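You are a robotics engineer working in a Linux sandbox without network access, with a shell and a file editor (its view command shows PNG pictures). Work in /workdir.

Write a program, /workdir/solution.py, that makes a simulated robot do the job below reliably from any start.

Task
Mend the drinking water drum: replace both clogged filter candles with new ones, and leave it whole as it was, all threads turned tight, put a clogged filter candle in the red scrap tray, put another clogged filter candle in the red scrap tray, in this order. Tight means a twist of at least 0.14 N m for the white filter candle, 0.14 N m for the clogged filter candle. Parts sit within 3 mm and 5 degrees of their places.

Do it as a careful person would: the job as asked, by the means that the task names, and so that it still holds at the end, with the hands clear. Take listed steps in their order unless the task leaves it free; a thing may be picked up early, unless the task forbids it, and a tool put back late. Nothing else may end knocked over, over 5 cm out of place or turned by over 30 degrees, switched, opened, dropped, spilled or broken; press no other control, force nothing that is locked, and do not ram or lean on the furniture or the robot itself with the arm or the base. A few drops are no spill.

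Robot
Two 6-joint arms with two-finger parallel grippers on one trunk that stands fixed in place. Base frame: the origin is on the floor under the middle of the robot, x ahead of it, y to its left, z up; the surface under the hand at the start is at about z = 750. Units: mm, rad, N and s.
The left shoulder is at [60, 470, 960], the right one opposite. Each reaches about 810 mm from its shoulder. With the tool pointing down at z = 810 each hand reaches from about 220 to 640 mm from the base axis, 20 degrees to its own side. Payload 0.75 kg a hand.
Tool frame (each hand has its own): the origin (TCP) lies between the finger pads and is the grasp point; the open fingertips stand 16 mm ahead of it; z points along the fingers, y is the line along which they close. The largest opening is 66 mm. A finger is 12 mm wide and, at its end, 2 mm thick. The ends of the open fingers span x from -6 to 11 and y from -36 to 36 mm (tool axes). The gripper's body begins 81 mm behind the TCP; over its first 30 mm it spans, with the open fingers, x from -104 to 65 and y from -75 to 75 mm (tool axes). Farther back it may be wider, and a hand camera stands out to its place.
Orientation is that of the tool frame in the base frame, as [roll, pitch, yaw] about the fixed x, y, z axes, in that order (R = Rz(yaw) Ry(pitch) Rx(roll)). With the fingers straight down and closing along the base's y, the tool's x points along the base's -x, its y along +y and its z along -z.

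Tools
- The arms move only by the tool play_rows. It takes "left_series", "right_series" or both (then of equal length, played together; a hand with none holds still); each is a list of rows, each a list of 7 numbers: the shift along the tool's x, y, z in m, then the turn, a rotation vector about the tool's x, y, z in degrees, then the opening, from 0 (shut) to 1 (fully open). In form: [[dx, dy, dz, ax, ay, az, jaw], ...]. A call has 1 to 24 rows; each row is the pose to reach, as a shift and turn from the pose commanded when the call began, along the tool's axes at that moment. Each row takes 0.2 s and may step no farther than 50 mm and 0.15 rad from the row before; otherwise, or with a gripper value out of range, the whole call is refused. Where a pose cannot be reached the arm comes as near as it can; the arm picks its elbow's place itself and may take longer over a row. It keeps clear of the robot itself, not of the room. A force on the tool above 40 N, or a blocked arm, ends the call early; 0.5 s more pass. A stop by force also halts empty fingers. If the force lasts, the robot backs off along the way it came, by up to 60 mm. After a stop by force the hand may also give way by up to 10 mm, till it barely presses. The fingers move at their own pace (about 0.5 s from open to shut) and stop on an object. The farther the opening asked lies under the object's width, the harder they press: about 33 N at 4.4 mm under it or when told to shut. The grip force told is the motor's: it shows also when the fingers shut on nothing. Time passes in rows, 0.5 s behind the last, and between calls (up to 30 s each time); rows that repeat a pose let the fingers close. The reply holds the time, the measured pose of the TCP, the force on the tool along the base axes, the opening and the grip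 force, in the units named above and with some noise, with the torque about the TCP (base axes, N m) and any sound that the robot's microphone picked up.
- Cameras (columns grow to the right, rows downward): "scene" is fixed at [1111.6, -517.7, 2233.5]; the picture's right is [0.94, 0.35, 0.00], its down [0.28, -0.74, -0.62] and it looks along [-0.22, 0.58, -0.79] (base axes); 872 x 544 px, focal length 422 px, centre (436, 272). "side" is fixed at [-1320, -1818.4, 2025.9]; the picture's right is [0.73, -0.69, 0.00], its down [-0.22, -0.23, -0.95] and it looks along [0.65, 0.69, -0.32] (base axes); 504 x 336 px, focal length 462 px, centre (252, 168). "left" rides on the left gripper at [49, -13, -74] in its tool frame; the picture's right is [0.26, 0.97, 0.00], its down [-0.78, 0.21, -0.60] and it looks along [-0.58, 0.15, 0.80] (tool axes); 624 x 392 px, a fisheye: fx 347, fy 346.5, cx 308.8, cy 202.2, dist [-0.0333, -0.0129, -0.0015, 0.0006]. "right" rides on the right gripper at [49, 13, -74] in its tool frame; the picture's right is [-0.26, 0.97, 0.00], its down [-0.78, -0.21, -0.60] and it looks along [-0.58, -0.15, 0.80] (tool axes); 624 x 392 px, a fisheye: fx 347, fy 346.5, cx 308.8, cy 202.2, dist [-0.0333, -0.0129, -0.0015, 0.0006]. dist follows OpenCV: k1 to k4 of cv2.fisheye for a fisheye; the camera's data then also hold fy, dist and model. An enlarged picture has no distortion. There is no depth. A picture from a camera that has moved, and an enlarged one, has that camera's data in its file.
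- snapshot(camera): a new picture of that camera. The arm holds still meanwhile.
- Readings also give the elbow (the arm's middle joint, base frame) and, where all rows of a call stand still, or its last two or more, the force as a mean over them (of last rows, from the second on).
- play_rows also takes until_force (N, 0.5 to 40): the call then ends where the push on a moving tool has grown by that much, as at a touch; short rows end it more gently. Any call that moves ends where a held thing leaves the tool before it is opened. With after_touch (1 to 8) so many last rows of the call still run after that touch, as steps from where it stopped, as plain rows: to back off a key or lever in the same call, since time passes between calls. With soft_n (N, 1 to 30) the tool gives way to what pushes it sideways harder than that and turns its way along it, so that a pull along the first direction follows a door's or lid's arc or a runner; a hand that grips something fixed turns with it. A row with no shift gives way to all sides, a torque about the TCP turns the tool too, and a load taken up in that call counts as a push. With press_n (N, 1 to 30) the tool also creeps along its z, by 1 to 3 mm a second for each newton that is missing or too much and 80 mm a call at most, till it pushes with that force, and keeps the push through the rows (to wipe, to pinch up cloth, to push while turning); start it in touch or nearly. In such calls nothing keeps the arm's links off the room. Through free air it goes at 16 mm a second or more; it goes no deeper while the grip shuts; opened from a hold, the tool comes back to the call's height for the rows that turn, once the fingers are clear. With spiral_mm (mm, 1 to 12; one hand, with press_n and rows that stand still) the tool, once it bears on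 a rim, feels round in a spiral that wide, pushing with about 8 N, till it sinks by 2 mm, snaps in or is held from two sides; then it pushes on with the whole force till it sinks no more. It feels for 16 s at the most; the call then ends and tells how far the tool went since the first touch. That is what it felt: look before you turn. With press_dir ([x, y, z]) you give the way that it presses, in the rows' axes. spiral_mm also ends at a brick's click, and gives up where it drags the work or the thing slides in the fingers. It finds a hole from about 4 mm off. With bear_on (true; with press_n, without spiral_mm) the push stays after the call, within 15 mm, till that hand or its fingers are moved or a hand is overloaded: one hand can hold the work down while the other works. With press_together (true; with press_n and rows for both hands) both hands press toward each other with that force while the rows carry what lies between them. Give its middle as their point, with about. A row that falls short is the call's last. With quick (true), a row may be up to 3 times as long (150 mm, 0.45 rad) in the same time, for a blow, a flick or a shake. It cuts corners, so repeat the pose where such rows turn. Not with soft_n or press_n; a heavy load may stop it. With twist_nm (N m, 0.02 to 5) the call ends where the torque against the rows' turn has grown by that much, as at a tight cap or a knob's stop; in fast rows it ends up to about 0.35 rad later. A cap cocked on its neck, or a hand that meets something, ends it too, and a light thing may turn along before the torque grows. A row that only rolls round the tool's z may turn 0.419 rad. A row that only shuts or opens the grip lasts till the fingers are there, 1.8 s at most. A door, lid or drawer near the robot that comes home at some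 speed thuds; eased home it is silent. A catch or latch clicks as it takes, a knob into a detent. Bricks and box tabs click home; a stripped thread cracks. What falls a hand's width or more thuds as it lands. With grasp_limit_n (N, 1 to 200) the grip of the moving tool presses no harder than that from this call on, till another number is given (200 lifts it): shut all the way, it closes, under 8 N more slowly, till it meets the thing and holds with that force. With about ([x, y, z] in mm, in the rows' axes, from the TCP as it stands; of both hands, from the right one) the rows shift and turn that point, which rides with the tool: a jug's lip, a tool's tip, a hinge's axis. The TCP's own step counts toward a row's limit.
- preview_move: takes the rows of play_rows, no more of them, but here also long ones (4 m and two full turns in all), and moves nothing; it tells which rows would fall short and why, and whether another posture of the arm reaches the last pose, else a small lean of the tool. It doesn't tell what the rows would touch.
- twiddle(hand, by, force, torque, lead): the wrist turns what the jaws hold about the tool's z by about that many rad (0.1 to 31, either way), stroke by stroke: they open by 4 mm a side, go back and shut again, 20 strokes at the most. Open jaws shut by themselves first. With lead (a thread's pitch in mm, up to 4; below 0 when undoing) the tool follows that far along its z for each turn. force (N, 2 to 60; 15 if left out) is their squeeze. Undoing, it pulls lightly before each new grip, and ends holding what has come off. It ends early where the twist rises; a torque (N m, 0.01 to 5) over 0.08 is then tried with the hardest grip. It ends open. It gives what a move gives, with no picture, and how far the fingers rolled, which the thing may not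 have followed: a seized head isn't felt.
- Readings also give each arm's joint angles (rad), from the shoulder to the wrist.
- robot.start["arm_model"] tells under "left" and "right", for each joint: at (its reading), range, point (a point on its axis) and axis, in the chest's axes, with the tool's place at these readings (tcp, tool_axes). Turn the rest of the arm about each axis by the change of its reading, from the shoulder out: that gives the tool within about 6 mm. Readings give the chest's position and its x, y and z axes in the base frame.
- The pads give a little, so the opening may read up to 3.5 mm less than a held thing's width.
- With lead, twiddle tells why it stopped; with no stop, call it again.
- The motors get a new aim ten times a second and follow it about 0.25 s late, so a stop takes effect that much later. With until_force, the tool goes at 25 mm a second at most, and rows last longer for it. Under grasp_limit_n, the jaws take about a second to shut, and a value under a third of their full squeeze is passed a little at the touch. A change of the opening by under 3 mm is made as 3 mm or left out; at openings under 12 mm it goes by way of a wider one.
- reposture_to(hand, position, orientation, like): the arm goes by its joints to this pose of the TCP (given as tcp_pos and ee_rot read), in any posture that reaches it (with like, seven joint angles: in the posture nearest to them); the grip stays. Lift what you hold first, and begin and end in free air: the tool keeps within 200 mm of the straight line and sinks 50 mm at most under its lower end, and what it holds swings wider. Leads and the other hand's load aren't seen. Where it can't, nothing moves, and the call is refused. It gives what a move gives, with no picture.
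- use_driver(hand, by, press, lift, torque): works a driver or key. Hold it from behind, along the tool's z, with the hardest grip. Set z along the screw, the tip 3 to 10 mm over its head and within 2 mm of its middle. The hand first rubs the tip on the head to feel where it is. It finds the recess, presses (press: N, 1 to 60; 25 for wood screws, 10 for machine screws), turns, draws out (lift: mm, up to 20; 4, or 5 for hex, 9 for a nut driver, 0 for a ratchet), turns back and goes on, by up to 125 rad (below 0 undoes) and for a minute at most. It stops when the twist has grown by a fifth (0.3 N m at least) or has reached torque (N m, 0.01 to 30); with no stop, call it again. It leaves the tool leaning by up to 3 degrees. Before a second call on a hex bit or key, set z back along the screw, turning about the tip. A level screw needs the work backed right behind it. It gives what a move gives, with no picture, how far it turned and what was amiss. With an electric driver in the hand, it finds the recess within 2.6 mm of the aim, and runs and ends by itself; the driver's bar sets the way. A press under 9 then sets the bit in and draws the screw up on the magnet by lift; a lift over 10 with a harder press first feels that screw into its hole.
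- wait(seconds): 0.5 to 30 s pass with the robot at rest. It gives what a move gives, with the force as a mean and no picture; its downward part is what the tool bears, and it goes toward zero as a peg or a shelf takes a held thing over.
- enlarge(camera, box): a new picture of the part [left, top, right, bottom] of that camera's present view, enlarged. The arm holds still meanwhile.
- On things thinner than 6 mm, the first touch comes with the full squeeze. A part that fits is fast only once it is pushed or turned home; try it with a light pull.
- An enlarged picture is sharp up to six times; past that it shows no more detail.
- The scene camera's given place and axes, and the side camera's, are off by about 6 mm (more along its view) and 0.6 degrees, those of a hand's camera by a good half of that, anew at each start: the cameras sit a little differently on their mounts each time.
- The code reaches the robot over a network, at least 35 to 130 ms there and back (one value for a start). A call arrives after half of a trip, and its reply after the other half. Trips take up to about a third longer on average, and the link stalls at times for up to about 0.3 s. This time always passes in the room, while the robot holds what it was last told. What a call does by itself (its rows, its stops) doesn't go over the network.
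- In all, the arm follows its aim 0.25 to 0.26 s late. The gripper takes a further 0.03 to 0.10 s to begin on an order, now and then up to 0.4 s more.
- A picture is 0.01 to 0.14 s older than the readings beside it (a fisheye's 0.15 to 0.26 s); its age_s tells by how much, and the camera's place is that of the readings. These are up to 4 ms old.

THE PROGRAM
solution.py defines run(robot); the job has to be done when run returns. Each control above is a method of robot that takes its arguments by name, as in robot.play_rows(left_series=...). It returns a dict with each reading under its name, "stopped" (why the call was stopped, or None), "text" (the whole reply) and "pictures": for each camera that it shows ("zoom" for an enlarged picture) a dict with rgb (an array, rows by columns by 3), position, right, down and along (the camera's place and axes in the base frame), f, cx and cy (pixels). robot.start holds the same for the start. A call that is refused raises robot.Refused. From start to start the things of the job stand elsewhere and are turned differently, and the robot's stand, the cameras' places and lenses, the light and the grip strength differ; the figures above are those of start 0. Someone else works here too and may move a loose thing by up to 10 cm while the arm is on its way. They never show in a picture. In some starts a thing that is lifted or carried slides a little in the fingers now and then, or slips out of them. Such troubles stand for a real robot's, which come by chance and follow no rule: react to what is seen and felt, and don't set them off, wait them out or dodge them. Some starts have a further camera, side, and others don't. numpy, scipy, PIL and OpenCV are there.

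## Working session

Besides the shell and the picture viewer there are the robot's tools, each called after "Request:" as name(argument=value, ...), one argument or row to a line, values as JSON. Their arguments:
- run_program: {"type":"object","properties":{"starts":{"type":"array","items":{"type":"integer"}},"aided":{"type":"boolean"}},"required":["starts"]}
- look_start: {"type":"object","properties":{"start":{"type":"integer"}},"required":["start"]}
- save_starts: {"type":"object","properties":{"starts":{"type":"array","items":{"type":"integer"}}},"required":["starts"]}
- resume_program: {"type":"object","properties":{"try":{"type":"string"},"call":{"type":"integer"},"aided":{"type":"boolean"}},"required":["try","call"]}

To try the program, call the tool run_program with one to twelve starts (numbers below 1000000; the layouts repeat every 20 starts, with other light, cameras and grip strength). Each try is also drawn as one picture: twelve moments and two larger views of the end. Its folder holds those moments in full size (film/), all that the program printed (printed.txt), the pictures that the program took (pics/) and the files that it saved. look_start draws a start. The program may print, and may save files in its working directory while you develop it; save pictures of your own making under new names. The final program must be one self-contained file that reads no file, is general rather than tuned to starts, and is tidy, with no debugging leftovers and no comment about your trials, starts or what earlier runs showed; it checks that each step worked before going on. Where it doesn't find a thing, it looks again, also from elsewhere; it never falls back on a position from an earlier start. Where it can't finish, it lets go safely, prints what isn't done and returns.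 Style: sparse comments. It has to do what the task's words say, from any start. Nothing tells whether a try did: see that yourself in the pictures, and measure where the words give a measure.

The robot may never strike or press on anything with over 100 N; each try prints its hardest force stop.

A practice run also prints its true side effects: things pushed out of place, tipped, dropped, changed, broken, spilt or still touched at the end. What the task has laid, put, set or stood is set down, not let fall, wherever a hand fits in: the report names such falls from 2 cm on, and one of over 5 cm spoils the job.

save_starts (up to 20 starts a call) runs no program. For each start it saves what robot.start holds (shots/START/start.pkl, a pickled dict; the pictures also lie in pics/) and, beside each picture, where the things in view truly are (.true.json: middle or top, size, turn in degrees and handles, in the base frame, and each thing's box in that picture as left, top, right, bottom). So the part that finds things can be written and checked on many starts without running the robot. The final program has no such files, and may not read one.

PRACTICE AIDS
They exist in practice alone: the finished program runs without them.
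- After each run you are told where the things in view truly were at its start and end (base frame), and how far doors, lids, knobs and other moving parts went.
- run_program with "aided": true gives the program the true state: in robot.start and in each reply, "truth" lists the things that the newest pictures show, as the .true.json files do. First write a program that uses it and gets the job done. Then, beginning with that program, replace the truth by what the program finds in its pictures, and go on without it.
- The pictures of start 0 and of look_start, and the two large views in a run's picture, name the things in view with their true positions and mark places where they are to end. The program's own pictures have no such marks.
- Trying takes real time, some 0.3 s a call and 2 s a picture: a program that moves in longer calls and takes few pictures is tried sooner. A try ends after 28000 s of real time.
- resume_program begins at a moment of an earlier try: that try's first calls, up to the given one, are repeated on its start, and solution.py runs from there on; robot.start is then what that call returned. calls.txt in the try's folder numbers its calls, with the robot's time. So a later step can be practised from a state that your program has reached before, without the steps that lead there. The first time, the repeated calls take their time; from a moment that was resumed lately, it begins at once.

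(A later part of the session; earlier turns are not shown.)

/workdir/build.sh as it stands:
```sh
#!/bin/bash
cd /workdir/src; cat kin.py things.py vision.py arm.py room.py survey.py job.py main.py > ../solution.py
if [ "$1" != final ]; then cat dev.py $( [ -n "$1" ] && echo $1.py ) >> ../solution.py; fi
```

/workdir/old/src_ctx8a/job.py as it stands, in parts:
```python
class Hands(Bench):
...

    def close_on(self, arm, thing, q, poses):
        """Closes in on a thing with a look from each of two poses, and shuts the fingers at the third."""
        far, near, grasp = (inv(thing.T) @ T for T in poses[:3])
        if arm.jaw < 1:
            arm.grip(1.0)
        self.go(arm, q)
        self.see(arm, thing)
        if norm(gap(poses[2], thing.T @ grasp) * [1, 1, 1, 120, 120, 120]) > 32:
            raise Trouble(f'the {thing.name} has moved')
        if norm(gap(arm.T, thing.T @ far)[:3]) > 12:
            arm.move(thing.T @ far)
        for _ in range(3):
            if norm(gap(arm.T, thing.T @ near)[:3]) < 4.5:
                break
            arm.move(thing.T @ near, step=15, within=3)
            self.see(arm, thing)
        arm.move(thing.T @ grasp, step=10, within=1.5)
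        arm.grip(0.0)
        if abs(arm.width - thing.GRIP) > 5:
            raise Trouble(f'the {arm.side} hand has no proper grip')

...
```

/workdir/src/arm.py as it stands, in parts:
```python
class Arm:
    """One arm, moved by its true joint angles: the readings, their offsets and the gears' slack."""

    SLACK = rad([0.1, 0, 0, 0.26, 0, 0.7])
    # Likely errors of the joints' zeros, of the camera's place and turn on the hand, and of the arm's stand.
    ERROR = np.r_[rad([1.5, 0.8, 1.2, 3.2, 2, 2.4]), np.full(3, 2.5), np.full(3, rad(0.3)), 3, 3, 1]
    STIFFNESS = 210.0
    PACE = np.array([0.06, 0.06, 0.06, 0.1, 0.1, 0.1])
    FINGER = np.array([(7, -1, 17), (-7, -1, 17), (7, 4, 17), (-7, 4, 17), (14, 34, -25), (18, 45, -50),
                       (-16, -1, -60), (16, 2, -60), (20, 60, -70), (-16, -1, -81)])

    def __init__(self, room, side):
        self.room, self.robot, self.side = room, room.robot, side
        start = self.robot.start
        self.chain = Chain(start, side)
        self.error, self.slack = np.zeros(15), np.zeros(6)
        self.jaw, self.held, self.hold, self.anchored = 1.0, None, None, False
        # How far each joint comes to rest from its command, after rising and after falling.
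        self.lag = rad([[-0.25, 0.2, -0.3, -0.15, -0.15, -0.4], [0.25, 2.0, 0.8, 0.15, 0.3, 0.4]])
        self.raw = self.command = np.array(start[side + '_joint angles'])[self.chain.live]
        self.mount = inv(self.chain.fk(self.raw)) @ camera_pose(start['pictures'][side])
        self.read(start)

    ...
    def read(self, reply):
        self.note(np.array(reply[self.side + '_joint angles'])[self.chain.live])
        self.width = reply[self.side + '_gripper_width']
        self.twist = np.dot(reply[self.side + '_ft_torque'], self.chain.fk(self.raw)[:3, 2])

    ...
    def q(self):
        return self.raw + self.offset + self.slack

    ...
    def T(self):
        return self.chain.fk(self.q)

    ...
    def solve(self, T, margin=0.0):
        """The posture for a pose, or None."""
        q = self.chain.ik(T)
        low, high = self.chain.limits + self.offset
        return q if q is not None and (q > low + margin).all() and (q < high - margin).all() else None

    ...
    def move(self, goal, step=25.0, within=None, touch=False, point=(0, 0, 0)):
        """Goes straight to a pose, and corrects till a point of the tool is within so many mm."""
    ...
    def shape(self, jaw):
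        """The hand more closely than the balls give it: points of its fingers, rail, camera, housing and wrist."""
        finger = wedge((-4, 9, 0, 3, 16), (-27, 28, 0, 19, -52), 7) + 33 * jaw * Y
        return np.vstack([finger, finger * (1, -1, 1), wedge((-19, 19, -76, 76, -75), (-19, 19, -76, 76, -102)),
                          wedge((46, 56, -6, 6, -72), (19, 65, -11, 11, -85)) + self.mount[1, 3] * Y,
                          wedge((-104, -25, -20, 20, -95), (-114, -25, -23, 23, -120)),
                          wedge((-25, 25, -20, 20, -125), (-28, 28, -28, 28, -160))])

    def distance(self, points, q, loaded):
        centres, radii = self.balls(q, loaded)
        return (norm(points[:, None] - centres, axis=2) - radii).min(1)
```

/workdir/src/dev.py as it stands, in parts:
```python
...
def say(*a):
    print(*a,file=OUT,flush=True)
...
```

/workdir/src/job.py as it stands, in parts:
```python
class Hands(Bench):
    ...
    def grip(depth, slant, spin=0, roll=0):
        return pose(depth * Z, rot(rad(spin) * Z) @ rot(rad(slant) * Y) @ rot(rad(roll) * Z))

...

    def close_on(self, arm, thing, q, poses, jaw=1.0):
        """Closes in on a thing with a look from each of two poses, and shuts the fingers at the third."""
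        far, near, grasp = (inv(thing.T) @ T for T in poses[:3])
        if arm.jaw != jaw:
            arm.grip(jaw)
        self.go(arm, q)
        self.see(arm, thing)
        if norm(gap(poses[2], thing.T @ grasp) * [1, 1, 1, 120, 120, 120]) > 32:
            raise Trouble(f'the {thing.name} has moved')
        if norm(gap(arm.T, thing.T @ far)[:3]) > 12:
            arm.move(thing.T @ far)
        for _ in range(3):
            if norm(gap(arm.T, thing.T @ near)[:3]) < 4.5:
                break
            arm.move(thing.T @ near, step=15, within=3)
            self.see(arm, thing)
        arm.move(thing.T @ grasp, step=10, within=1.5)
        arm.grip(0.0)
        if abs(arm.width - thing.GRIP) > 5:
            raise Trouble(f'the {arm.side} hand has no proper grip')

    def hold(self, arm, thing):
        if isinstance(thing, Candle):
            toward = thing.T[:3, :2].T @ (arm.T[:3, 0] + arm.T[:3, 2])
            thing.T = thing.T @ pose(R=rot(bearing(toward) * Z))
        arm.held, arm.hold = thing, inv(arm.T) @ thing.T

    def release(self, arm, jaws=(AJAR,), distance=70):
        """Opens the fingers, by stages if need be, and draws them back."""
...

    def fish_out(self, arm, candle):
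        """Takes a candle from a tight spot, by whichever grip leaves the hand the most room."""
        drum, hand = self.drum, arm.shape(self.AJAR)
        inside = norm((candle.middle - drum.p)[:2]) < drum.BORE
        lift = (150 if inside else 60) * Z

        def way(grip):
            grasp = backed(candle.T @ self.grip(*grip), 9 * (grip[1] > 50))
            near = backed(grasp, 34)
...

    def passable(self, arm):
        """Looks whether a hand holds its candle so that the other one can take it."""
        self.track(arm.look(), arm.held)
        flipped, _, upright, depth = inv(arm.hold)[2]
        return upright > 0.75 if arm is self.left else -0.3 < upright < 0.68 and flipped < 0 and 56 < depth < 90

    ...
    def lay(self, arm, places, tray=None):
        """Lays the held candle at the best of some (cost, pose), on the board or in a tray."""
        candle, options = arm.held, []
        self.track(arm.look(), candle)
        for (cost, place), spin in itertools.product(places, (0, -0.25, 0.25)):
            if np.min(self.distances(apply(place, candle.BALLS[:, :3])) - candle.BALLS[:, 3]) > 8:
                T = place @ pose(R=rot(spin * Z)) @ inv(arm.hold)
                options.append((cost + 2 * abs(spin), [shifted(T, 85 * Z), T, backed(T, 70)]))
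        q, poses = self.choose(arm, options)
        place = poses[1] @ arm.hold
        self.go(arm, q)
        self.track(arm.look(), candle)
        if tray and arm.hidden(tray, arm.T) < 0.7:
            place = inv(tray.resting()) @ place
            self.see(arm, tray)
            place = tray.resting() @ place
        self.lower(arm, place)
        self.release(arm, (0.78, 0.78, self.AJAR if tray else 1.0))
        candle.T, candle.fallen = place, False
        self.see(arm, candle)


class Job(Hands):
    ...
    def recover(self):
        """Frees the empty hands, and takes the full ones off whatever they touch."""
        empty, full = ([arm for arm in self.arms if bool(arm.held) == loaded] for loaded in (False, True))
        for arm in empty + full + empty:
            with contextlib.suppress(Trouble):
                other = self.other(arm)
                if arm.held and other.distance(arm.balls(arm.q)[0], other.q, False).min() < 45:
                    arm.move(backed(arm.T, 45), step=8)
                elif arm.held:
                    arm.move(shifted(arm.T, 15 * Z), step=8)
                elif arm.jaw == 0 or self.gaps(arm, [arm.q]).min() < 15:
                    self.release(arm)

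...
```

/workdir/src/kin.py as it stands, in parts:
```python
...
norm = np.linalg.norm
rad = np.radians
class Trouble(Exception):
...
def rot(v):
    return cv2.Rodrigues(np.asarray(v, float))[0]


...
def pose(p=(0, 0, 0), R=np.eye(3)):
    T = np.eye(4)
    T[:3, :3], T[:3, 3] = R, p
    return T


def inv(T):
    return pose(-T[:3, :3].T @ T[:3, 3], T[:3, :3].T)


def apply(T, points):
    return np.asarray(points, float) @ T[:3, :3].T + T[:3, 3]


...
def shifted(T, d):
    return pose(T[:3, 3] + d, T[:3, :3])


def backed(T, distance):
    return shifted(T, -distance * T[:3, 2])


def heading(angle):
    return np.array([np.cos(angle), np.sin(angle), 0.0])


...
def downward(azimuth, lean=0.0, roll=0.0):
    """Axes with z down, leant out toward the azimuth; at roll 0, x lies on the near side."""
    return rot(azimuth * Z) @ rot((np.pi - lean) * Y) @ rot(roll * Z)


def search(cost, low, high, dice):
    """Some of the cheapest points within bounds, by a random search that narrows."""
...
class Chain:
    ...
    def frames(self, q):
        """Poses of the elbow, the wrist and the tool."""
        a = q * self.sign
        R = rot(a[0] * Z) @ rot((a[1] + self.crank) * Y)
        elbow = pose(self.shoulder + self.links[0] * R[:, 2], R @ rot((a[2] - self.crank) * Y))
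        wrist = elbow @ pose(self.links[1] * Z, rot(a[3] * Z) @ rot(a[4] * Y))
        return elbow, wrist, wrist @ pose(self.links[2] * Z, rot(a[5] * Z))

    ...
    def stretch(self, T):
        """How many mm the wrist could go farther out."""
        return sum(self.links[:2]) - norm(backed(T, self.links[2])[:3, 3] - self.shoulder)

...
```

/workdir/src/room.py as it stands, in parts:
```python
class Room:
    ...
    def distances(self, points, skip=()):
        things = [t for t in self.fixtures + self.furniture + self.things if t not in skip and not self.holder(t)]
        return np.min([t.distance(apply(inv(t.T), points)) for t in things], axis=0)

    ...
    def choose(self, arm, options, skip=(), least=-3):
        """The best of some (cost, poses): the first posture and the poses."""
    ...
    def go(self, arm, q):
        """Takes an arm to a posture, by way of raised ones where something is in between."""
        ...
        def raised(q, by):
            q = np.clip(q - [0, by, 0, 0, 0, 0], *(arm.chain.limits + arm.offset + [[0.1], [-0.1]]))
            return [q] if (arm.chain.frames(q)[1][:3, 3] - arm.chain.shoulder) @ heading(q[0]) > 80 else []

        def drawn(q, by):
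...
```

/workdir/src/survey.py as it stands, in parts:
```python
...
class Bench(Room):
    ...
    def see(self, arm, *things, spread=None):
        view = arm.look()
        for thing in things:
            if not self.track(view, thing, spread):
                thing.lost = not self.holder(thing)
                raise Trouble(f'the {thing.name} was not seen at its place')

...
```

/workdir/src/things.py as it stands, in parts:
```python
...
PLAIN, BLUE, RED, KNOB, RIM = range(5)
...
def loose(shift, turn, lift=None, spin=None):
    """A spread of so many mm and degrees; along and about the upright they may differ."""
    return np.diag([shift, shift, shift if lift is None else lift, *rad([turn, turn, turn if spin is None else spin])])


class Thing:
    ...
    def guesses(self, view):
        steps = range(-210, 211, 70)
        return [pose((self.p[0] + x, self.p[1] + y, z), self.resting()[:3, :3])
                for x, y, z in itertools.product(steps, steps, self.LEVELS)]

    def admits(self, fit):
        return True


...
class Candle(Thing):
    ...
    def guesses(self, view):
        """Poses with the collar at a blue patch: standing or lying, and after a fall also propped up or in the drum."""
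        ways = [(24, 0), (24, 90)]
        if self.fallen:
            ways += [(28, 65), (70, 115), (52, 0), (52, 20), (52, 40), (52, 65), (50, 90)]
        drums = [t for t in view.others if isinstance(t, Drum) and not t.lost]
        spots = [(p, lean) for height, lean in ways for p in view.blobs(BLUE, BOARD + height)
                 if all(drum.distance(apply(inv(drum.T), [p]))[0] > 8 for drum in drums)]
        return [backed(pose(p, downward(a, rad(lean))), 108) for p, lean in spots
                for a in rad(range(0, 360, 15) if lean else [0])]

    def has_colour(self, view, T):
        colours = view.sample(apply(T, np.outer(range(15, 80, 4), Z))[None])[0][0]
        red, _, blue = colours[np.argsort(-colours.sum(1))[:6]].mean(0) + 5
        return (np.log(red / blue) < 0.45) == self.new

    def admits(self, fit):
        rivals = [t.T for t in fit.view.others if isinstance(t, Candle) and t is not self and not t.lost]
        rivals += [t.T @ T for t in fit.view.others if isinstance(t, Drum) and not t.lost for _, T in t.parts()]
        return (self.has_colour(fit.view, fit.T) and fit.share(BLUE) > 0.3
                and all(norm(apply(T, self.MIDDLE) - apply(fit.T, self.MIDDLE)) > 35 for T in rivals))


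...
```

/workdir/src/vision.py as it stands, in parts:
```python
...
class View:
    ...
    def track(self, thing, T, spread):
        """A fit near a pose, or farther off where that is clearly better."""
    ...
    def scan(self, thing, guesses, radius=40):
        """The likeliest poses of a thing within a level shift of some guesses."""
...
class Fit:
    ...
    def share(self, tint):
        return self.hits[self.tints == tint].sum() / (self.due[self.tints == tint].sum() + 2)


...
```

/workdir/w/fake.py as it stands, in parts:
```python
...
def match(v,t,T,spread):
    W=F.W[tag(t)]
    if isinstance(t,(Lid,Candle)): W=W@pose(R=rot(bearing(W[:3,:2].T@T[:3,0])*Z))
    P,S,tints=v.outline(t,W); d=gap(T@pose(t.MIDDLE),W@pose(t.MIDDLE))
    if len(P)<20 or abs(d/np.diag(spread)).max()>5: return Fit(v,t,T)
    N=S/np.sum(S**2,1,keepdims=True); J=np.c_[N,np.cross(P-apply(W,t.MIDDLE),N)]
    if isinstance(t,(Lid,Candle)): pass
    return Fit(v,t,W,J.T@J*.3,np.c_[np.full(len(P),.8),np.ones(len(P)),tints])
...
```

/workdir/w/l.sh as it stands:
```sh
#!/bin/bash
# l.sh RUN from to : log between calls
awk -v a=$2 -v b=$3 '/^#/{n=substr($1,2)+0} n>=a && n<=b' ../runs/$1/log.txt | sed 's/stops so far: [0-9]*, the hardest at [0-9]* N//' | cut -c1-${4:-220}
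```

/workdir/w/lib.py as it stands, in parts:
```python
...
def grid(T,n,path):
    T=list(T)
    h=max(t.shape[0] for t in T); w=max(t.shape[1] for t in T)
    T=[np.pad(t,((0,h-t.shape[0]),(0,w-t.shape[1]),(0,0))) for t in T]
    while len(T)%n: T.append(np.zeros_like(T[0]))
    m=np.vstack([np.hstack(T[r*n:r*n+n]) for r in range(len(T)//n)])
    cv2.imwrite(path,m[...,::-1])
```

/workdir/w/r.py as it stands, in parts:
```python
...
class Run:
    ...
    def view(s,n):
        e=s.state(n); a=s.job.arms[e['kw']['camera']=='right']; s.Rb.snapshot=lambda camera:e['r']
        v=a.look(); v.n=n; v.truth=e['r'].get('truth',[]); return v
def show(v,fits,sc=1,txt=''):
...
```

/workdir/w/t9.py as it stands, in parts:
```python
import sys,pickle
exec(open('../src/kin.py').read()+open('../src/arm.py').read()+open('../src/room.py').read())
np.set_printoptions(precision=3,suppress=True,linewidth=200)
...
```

```bash
cd /workdir/w && cat g.py t50.py; ./l.sh 024_start62 372 412 160 | grep -E "SNAP|find|DROP" | cut -c1-60; python3 g.py 024_start62 3 0.8 378 380 382 384 386 388 390 392 2>&1 | tail -3
```

```text
import sys
from lib import *
d='../runs/'+sys.argv[1]
s,LOG=pickle.load(open(d+"/log.pkl","rb"))[:2]
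sc=float(sys.argv[3]); want=[int(a) for a in sys.argv[4:]]
T=[]
for e in LOG:
    if e['r'].get('pictures') and (not want or e['n'] in want):
        for c,p in e['r']['pictures'].items():
            im=p['rgb']; k=sc*624/im.shape[1]
            im=cv2.resize(im,None,fx=k,fy=k,interpolation=cv2.INTER_AREA if k<1 else cv2.INTER_CUBIC); cv2.putText(im,f"{e['n']}{c[0]}",(5,18),0,0.6,(0,255,0),2); T.append(im)
grid(T,int(sys.argv[2]),'o.png')
from r import *
name=sys.argv[1]; R=Run(name); T=[]
for n in map(int,sys.argv[2:]):
    v=R.view(n); fits=[]
    for e in R.EV:
        if e['n']==n and e['T'] is not None:
            f=Fit(v,R.T[e['tag']],e['T']); f.support=e['support']; fits.append(f)
    T.append(show(v,fits))
grid(T,3,'o.png')
   DROP 2
#381 SNAP l seek.look_at drum[703,434,780]y-91t0 whit[435,-1
     find clogged0 None
#384 SNAP l seek.look_at drum[703,434,780]y-91t0 whit[435,-1
     find clogged0 None
#386 SNAP l seek.look_at drum[703,434,780]y-91t0 whit[435,-1
     find clogged0 None
#388 SNAP l seek.look_at drum[703,434,780]y-91t0 whit[435,-1
     find clogged0 None
#390 SNAP l seek.look_at drum[703,434,780]y-91t0 whit[435,-1
     find clogged0 None
#392 SNAP l seek.look_at drum[703,434,780]y-91t0 whit[435,-1
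     find clogged0 None
#395 SNAP r seek.look_at drum[703,434,780]y-91t0 whit[435,-1
     find clogged0 None
#397 SNAP r seek.look_at drum[703,434,780]y-91t0 whit[435,-1
     find clogged0 None
#399 SNAP r seek.look_at drum[703,434,780]y-91t0 whit[435,-1
     find clogged0 None
#401 SNAP r seek.look_at drum[703,434,780]y-91t0 whit[435,-1
     find clogged0 None
#403 SNAP r seek.look_at drum[703,434,780]y-91t0 whit[435,-1
     find clogged0 None
#407 SNAP l seek.look_at drum[703,434,780]y-91t0 whit[435,-1
     find clogged0 0.52/68 [536.5 263.9 806. ] tilt 89.0 err
#412 SNAP l close_on.see drum[703,434,780]y-91t0 whit[435,-1
```

```bash
cd /workdir/w && python3 g.py 024_start62 3 0.8 381 384 386 388 390 407
```

```text
(no output)
```

View /workdir/w/o.png

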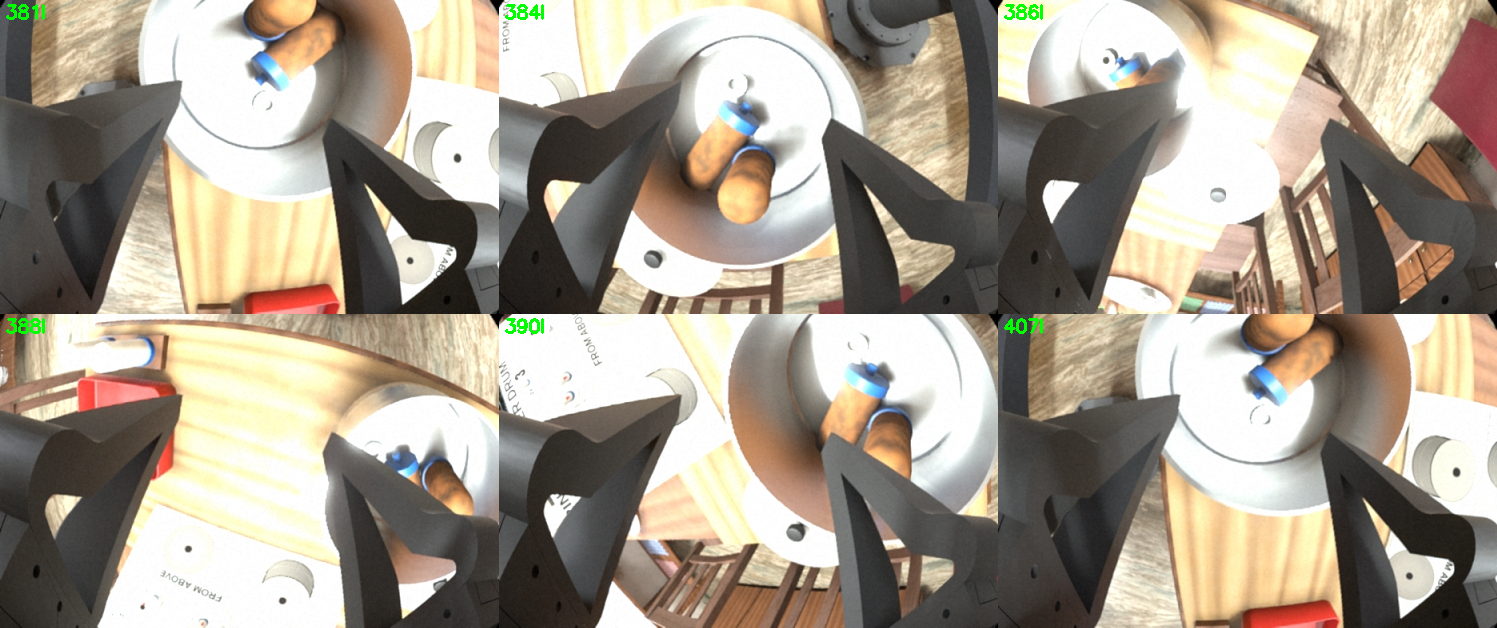

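```bash
cd /workdir/w && cat > t72.py <<'EOF'
from r import *
R=Run('024_start62'); T=[]
for n in (381,384,390):
    v=R.view(n); J=R.job; c=J.clogged[0]; c.fallen=True
    print(n,'drum',J.drum.p,J.drum.lost,[ (o['name'],o['centre']) for o in v.truth if 'drum' in o['name']])
    for trk in (0,1):
        if trk: print(' tracked',J.track(v,J.drum),J.drum.p)
        G=c.guesses(v); print(len(G))
        S=v.scan(c,G); fits=[v.match(c,T_,loose(6,3)) for T_ in S]
        for f in fits[:8]: print('  ',apply(f.T,60*Z).round(),f.T[:3,2].round(2),round(f.support,2),len(f.hits),round(f.share(BLUE),2),c.has_colour(v,f.T),c.admits(f))
        T.append(show(v,[max(fits,key=lambda f:f.support)]))
grid(T,2,'o.png')
EOF
python3 t72.py
```

```text
381 drum [502.33 241.88 759.  ] False [('drum lid', [703.0, 434.0, 780.0]), ('filter drum', [506.0, 249.0, 838.0])]
121
   [539. 266. 806.] [-0.75 -0.67  0.02] 0.48 68 0.44 True True
   [545. 270. 802.] [-0.74 -0.44  0.51] 0.25 54 0.1 True False
   [508. 202. 847.] [ 0.5   0.32 -0.8 ] 0.26 81 0.05 False False
   [534. 261. 800.] [-0.73 -0.63  0.24] 0.36 61 0.41 True True
   [521. 249. 856.] [-0.25 -0.24 -0.94] 0.16 79 0.17 True False
   [509. 210. 853.] [ 0.46  0.48 -0.75] 0.26 87 0.04 False False
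   [502. 192. 856.] [ 0.35 -0.04 -0.93] 0.27 64 0.07 False False
   [527. 266. 843.] [-0.39 -0.54 -0.74] 0.24 68 0.18 True False
 tracked True [500.91 245.56 758.9 ]
121
   [539. 266. 807.] [-0.75 -0.67  0.02] 0.48 72 0.44 True True
   [533. 262. 808.] [-0.73 -0.49  0.48] 0.35 65 0.16 True False
   [508. 202. 847.] [ 0.5   0.32 -0.8 ] 0.26 81 0.05 False False
   [533. 259. 798.] [-0.74 -0.6   0.31] 0.42 70 0.34 True True
   [520. 250. 860.] [-0.24 -0.23 -0.94] 0.18 88 0.2 True False
   [509. 210. 853.] [ 0.46  0.48 -0.75] 0.26 87 0.04 False False
   [502. 192. 856.] [ 0.35 -0.04 -0.93] 0.27 64 0.07 False False
   [531. 261. 844.] [-0.44 -0.45 -0.78] 0.18 82 0.18 True False
384 drum [502.33 241.88 759.  ] False [('drum lid', [703.0, 434.0, 780.0]), ('filter drum', [506.0, 249.0, 838.0])]
121
   [530. 255. 808.] [-0.75 -0.66  0.06] 0.37 71 0.18 True False
   [498. 288. 849.] [-0.13 -0.28 -0.95] 0.37 72 0.07 True False
   [498. 288. 849.] [-0.14 -0.27 -0.95] 0.37 72 0.05 True False
   [509. 312. 830.] [-0.4  -0.8  -0.44] 0.31 44 0.25 True False
   [526. 255. 831.] [-0.66 -0.62 -0.42] 0.34 72 0.14 True False
   [513. 315. 809.] [-0.5  -0.87  0.  ] 0.0 0 0.0 True False
   [529. 255. 808.] [-0.77 -0.64  0.07] 0.36 71 0.19 True False
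   [541. 264. 800.] [-0.68 -0.59  0.43] 0.29 65 0.14 True False
 tracked True [502.05 245.45 758.86]
121
   [529. 254. 807.] [-0.76 -0.65  0.08] 0.38 75 0.22 True False
   [498. 289. 847.] [-0.15 -0.29 -0.94] 0.39 70 0.08 True False
   [498. 289. 846.] [-0.17 -0.27 -0.95] 0.32 61 0.06 True False
   [509. 312. 828.] [-0.43 -0.8  -0.42] 0.25 44 0.21 True False
   [526. 255. 831.] [-0.65 -0.62 -0.43] 0.36 79 0.12 True False
   [522. 329. 813.] [-0.5  -0.87 -0.01] 0.22 13 0.28 True False
   [529. 255. 807.] [-0.77 -0.63  0.08] 0.35 75 0.22 True False
   [541. 264. 802.] [-0.67 -0.6   0.45] 0.27 68 0.13 True False
390 drum [502.33 241.88 759.  ] False [('drum lid', [703.0, 434.0, 780.0]), ('filter drum', [506.0, 249.0, 838.0])]
121
   [506. 317. 850.] [-0.17 -0.61 -0.77] 0.47 35 0.4 True False
   [506. 309. 844.] [-0.29 -0.53 -0.8 ] 0.27 39 0.23 True False
   [502. 301. 857.] [-0.08 -0.26 -0.96] 0.4 46 0.3 True False
   [502. 301. 857.] [-0.08 -0.27 -0.96] 0.41 45 0.32 True False
   [532. 254. 801.] [-0.71 -0.6   0.36] 0.36 63 0.31 True True
   [533. 257. 805.] [-0.75 -0.66 -0.06] 0.42 72 0.3 True False
   [505. 313. 828.] [-0.25 -0.86 -0.45] 0.33 47 0.17 True False
   [519. 245. 843.] [ 0.52  0.44 -0.73] 0.23 70 0.09 False False
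 tracked True [501.27 243.94 759.59]
121
   [504. 310. 843.] [-0.19 -0.59 -0.79] 0.35 47 0.26 True False
   [508. 306. 849.] [-0.35 -0.53 -0.77] 0.28 45 0.2 True False
   [503. 301. 855.] [-0.11 -0.24 -0.96] 0.32 41 0.34 True False
   [502. 302. 854.] [-0.09 -0.28 -0.96] 0.42 51 0.35 True False
   [531. 254. 804.] [-0.72 -0.6   0.35] 0.36 68 0.32 True True
   [533. 257. 804.] [-0.75 -0.66 -0.05] 0.4 76 0.3 True True
   [504. 312. 830.] [-0.26 -0.86 -0.44] 0.34 46 0.19 True False
   [519. 246. 843.] [ 0.52  0.44 -0.73] 0.23 71 0.08 False False
```

```bash
cd /workdir/w && cat > t73.py <<'EOF'
import glob,re,numpy as np,collections
res=collections.defaultdict(list)
for f in sorted(glob.glob('../runs/02[12]_*/log.txt')):
    seq=[];last=None
    def flush():
        if len(seq)>=3:
            d=[np.linalg.norm(p-seq[-1][1]) for _,p in seq]
            res[last].append((round(d[1],1),f[8:20],seq[0][0],[round(x) for x in d]))
    for l in open(f):
        m=re.match(r'#(\d+) t\S+ (\S+) ([lr]) \d+ \[(.*?)\]',l)
        if m and m[2].endswith('.move'):
            if m[2]!=last: flush(); seq=[]
            last=m[2]; seq.append((int(m[1]),np.array(eval(m[4]))))
        elif l.startswith('#'):
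            flush(); seq=[]; last=None
for k,v in res.items():
    v.sort(reverse=True); print(k,len(v)); [print('   ',x) for x in v[:4]]
EOF
python3 t73.py
```

```text
close_on.move 308
    (np.float64(12.3), '021_start70/', 308, [12, 12, 8, 6, 10, 0])
    (np.float64(11.5), '022_start72/', 385, [7, 12, 6, 8, 0])
    (np.float64(11.1), '022_start62/', 225, [5, 11, 9, 9, 2, 0])
    (np.float64(9.8), '022_start75/', 154, [4, 10, 7, 0])
lower.move 93
    (np.float64(21.6), '021_start61/', 587, [12, 22, 19, 14, 15, 16, 0])
    (np.float64(20.8), '021_start62/', 65, [7, 21, 14, 0])
    (np.float64(18.0), '022_start62/', 659, [17, 18, 13, 15, 17, 16, 0])
    (np.float64(17.6), '021_start65/', 57, [9, 18, 12, 0])
put_in.move 78
    (np.float64(7.5), '022_start70/', 526, [7, 8, 3, 3, 0])
    (np.float64(6.9), '022_start82/', 262, [7, 7, 3, 0])
    (np.float64(6.4), '021_start70/', 567, [5, 6, 0])
    (np.float64(6.1), '022_start77/', 236, [4, 6, 6, 5, 6, 0])
slide.move 2
    (np.float64(5.2), '021_start71/', 526, [5, 5, 0, 0])
    (np.float64(1.6), '021_start62/', 695, [2, 2, 0])
carry_lid.move 1
    (np.float64(9.0), '022_start75/', 656, [25, 9, 0])
```

```bash
cd /workdir && cp -r src old/src_ctx9a && python3 - <<'EOF'
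import re
def sub(f,a,b):
    s=open(f).read(); assert s.count(a)==1,(f,a,s.count(a)); open(f,'w').write(s.replace(a,b))
sub('src/room.py',"""            return [q] if (arm.chain.frames(q)[1][:3, 3] - arm.chain.shoulder) @ heading(q[0]) > 80 else []
""","""            wrist = arm.chain.frames(q)[1][:3, 3] - arm.chain.shoulder
            return [q] if wrist @ heading(q[0] * arm.chain.sign[0]) > 80 else []
""")
sub('src/arm.py',"""    STIFFNESS = 210.0
""","""    # How far each joint comes to rest from its command, after rising and after falling.
    LAG = rad([[-0.25, 0.2, -0.3, -0.15, -0.15, -0.4], [0.25, 2.0, 0.8, 0.15, 0.3, 0.4]])
    STIFFNESS = 210.0
""")
sub('src/arm.py',"""        self.error, self.slack = np.zeros(15), np.zeros(6)
""","""        self.error, self.slack, self.lag = np.zeros(15), np.zeros(6), self.LAG.copy()
""")
sub('src/arm.py',"""        # How far each joint comes to rest from its command, after rising and after falling.
        self.lag = rad([[-0.25, 0.2, -0.3, -0.15, -0.15, -0.4], [0.25, 2.0, 0.8, 0.15, 0.3, 0.4]])
""","")
sub('src/job.py',"""    def close_on(self, arm, thing, q, poses, jaw=1.0):""","""    def close_on(self, arm, thing, q, poses):""")
sub('src/job.py',"""        if arm.jaw != jaw:
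            arm.grip(jaw)
""","""        if arm.jaw < 1:
            arm.grip(1.0)
""")
s=open('src/job.py').read()
a=s.index("    def fish_out("); b=s.index("    def passable(")
s=s[:a]+'''    def tight_grips(self, arm, candle):
        """Grips on a candle that leave the hand the most room: (cost, poses) with the way down and up again."""
        drum, hand = self.drum, arm.shape(self.AJAR)
        inside = norm((candle.middle - drum.p)[:2]) < drum.BORE
        lift = (150 if inside else 60) * Z

        def way(grip):
            grasp = backed(candle.T @ self.grip(*grip), 9 * (grip[1] > 50))
            near = backed(grasp, 34)
            return [shifted(near, 0.65 * lift), shifted(near, 30 * Z), near, grasp, shifted(grasp, lift)]

        def room(T):
            if inside:
                return drum.distance(apply(inv(drum.T) @ T, hand), wall=400).min()
            return self.distances(apply(T, hand), [candle]).min()

        def cost(grip):
            poses = way(grip)
            slope = 1 + poses[0][2, 2]
            if slope > 0.3 or arm.chain.stretch(poses[-1]) < 8 or arm.solve(poses[0], 0.1) is None:
                return np.inf
            depth, slant, _, roll = grip
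            awkward = abs(depth - 62) * (slant > 50) / 25 + abs(np.sin(rad(roll))) * 8 + 4 * slope
            return awkward + 0.6 * max(10 - min(room(T) for T in poses[2:4]), 0)

        # The bounds of depth, slant, spin and roll: by the side either way round, and by the top.
        kinds = [((22, 55, -200, roll - 12), (94, 125, 200, roll + 12)) for roll in (0, 180)]
        kinds += [((23, -33, -200, 0), (23, 33, 200, 0))] * (arm is self.left)
        options = [(cost(grip), way(grip)) for kind in kinds for grip in search(cost, *kind, self.dice)]
        return [(total, poses) for total, poses in options if total < 12]

    def fish_out(self, arm, candle):
        """Takes a candle from a tight spot; the hand leaves straight up, with it or without."""
        q, (_, above, near, grasp, out) = self.choose(arm, self.tight_grips(arm, candle), self.things + self.furniture)
        spot, shift = apply(inv(candle.T), grasp[:3, 3]), np.zeros(3)
        arm.grip(self.AJAR)
        self.go(arm, q)
        try:
            arm.move(above, step=12, within=4)
            self.see(arm, candle)
            off = apply(candle.T, spot) - grasp[:3, 3]
            if norm(off) > 10:
                raise Trouble(f'the {candle.name} has moved')
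            shift = off
            for T in (near, grasp):
                arm.move(shifted(T, shift), step=10, within=3)
            arm.grip(0.0)
            if not candle.GRIP - 5 < arm.width < 2 * candle.COLLAR[0][1] + 2:
                raise Trouble(f'the {arm.side} hand has no proper grip')
            self.hold(arm, candle)
        finally:
            if not arm.held:
                arm.grip(self.AJAR)
            arm.move(shifted(out, shift), step=8, within=15)

'''+s[b:]
open('src/job.py','w').write(s)
sub('src/job.py',"""        self.release(arm, (0.78, 0.78, self.AJAR if tray else 1.0))
""","""        eased = max(0.78, (arm.width + 5.5) / 66)
        self.release(arm, (eased, eased, self.AJAR if tray else 1.0))
""")
sub('src/job.py',"""        for arm in empty + full + empty:
            with contextlib.suppress(Trouble):
""","""        for arm in empty + full + empty:
            arm.lag = arm.LAG.copy()
            with contextlib.suppress(Trouble):
""")
EOF
git diff --no-index old/src_ctx8a/job.py src/job.py | head -150
```

```text
bash: git: command not found
```

```bash
cd /workdir && python3 - <<'EOF'
def sub(f,a,b):
    s=open(f).read(); assert s.count(a)==1,(f,a,s.count(a)); open(f,'w').write(s.replace(a,b))
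sub('src/job.py',"""            if not arm.held:
                arm.grip(self.AJAR)
            arm.move(shifted(out""","""            if not arm.held:
                candle.lost = True
                arm.grip(self.AJAR)
            arm.move(shifted(out""")
sub('src/things.py',"""        return [backed(pose(p, downward(a, rad(lean))), 108) for p, lean in spots
                for a in rad(range(0, 360, 15) if lean else [0])]
""","""        return [self.T] * self.fallen + [backed(pose(p, downward(a, rad(lean))), 108) for p, lean in spots
                                         for a in rad(range(0, 360, 15) if lean else [0])]
""")
s=open('src/m12.py').read()
s+='''_fs=Job.find_sockets
def find_sockets(s):
    _fs(s)
    if int(abs(s.robot.start['left_tcp_pos'][1])*10)%2:
        say('   NEAR SOCKET'); F=pose(R=rot(np.pi*Z)); s.drum.T=s.drum.T@F; s.home=s.home@F
Job.find_sockets=find_sockets
_tg=Job.tight_grips
def tight_grips(s,arm,c):
    r=_tg(s,arm,c); say('     tight',arm.side,len(r),round(min([o[0] for o in r]+[99]),1)); return r
Job.tight_grips=tight_grips
'''
open('src/m12.py','w').write(s)
EOF
./build.sh && cd w && (TAG=a timeout 500 python3 fake.py 2 150=flat,-10,35,60 | tail -3; grep -E "TROUBLE|==|END" fake_2a.txt | cut -c1-160)
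```

```text
Trouble: the clogged candle slipped out of the right hand.
Done.
2 t 944 calls 588 {'new0': [0, 0], 'new1': [1, 0]} {'lid': [0.0, -0.0, 210.0], 'clogged0': [4.0, 43.0, 25.0], 'clogged1': [-4.0, -43.0, 25.0]}
== wrapped [] try 0 t0
== open_drum [] try 0 t119.2
== find_sockets [] try 0 t143.4
== take_out [0] try 0 t148.8
== lay_aside ['clogged0'] try 0 t244.2
!! TROUBLE the clogged candle slipped out of the right hand ['lay_aside', 'lay', 'lower', 'move', 'follow', 'play', 'ended', 'check_loads']
== lay_aside ['clogged0'] try 1 t285.6
== fit [0] try 0 t410.8
== take_out [1] try 0 t564.6
== lay_aside ['clogged1'] try 0 t655.8
== fit [1] try 0 t700.8
== close_drum [] try 0 t849.4
== scrap ['clogged1'] try 0 t880.6
== scrap ['clogged0'] try 0 t909.8
== clear [] try 0 t938.8
END t 943.8 real 67 cpu 69
```

```bash
cd /workdir && ./build.sh m12
```

```text
(no output)
```

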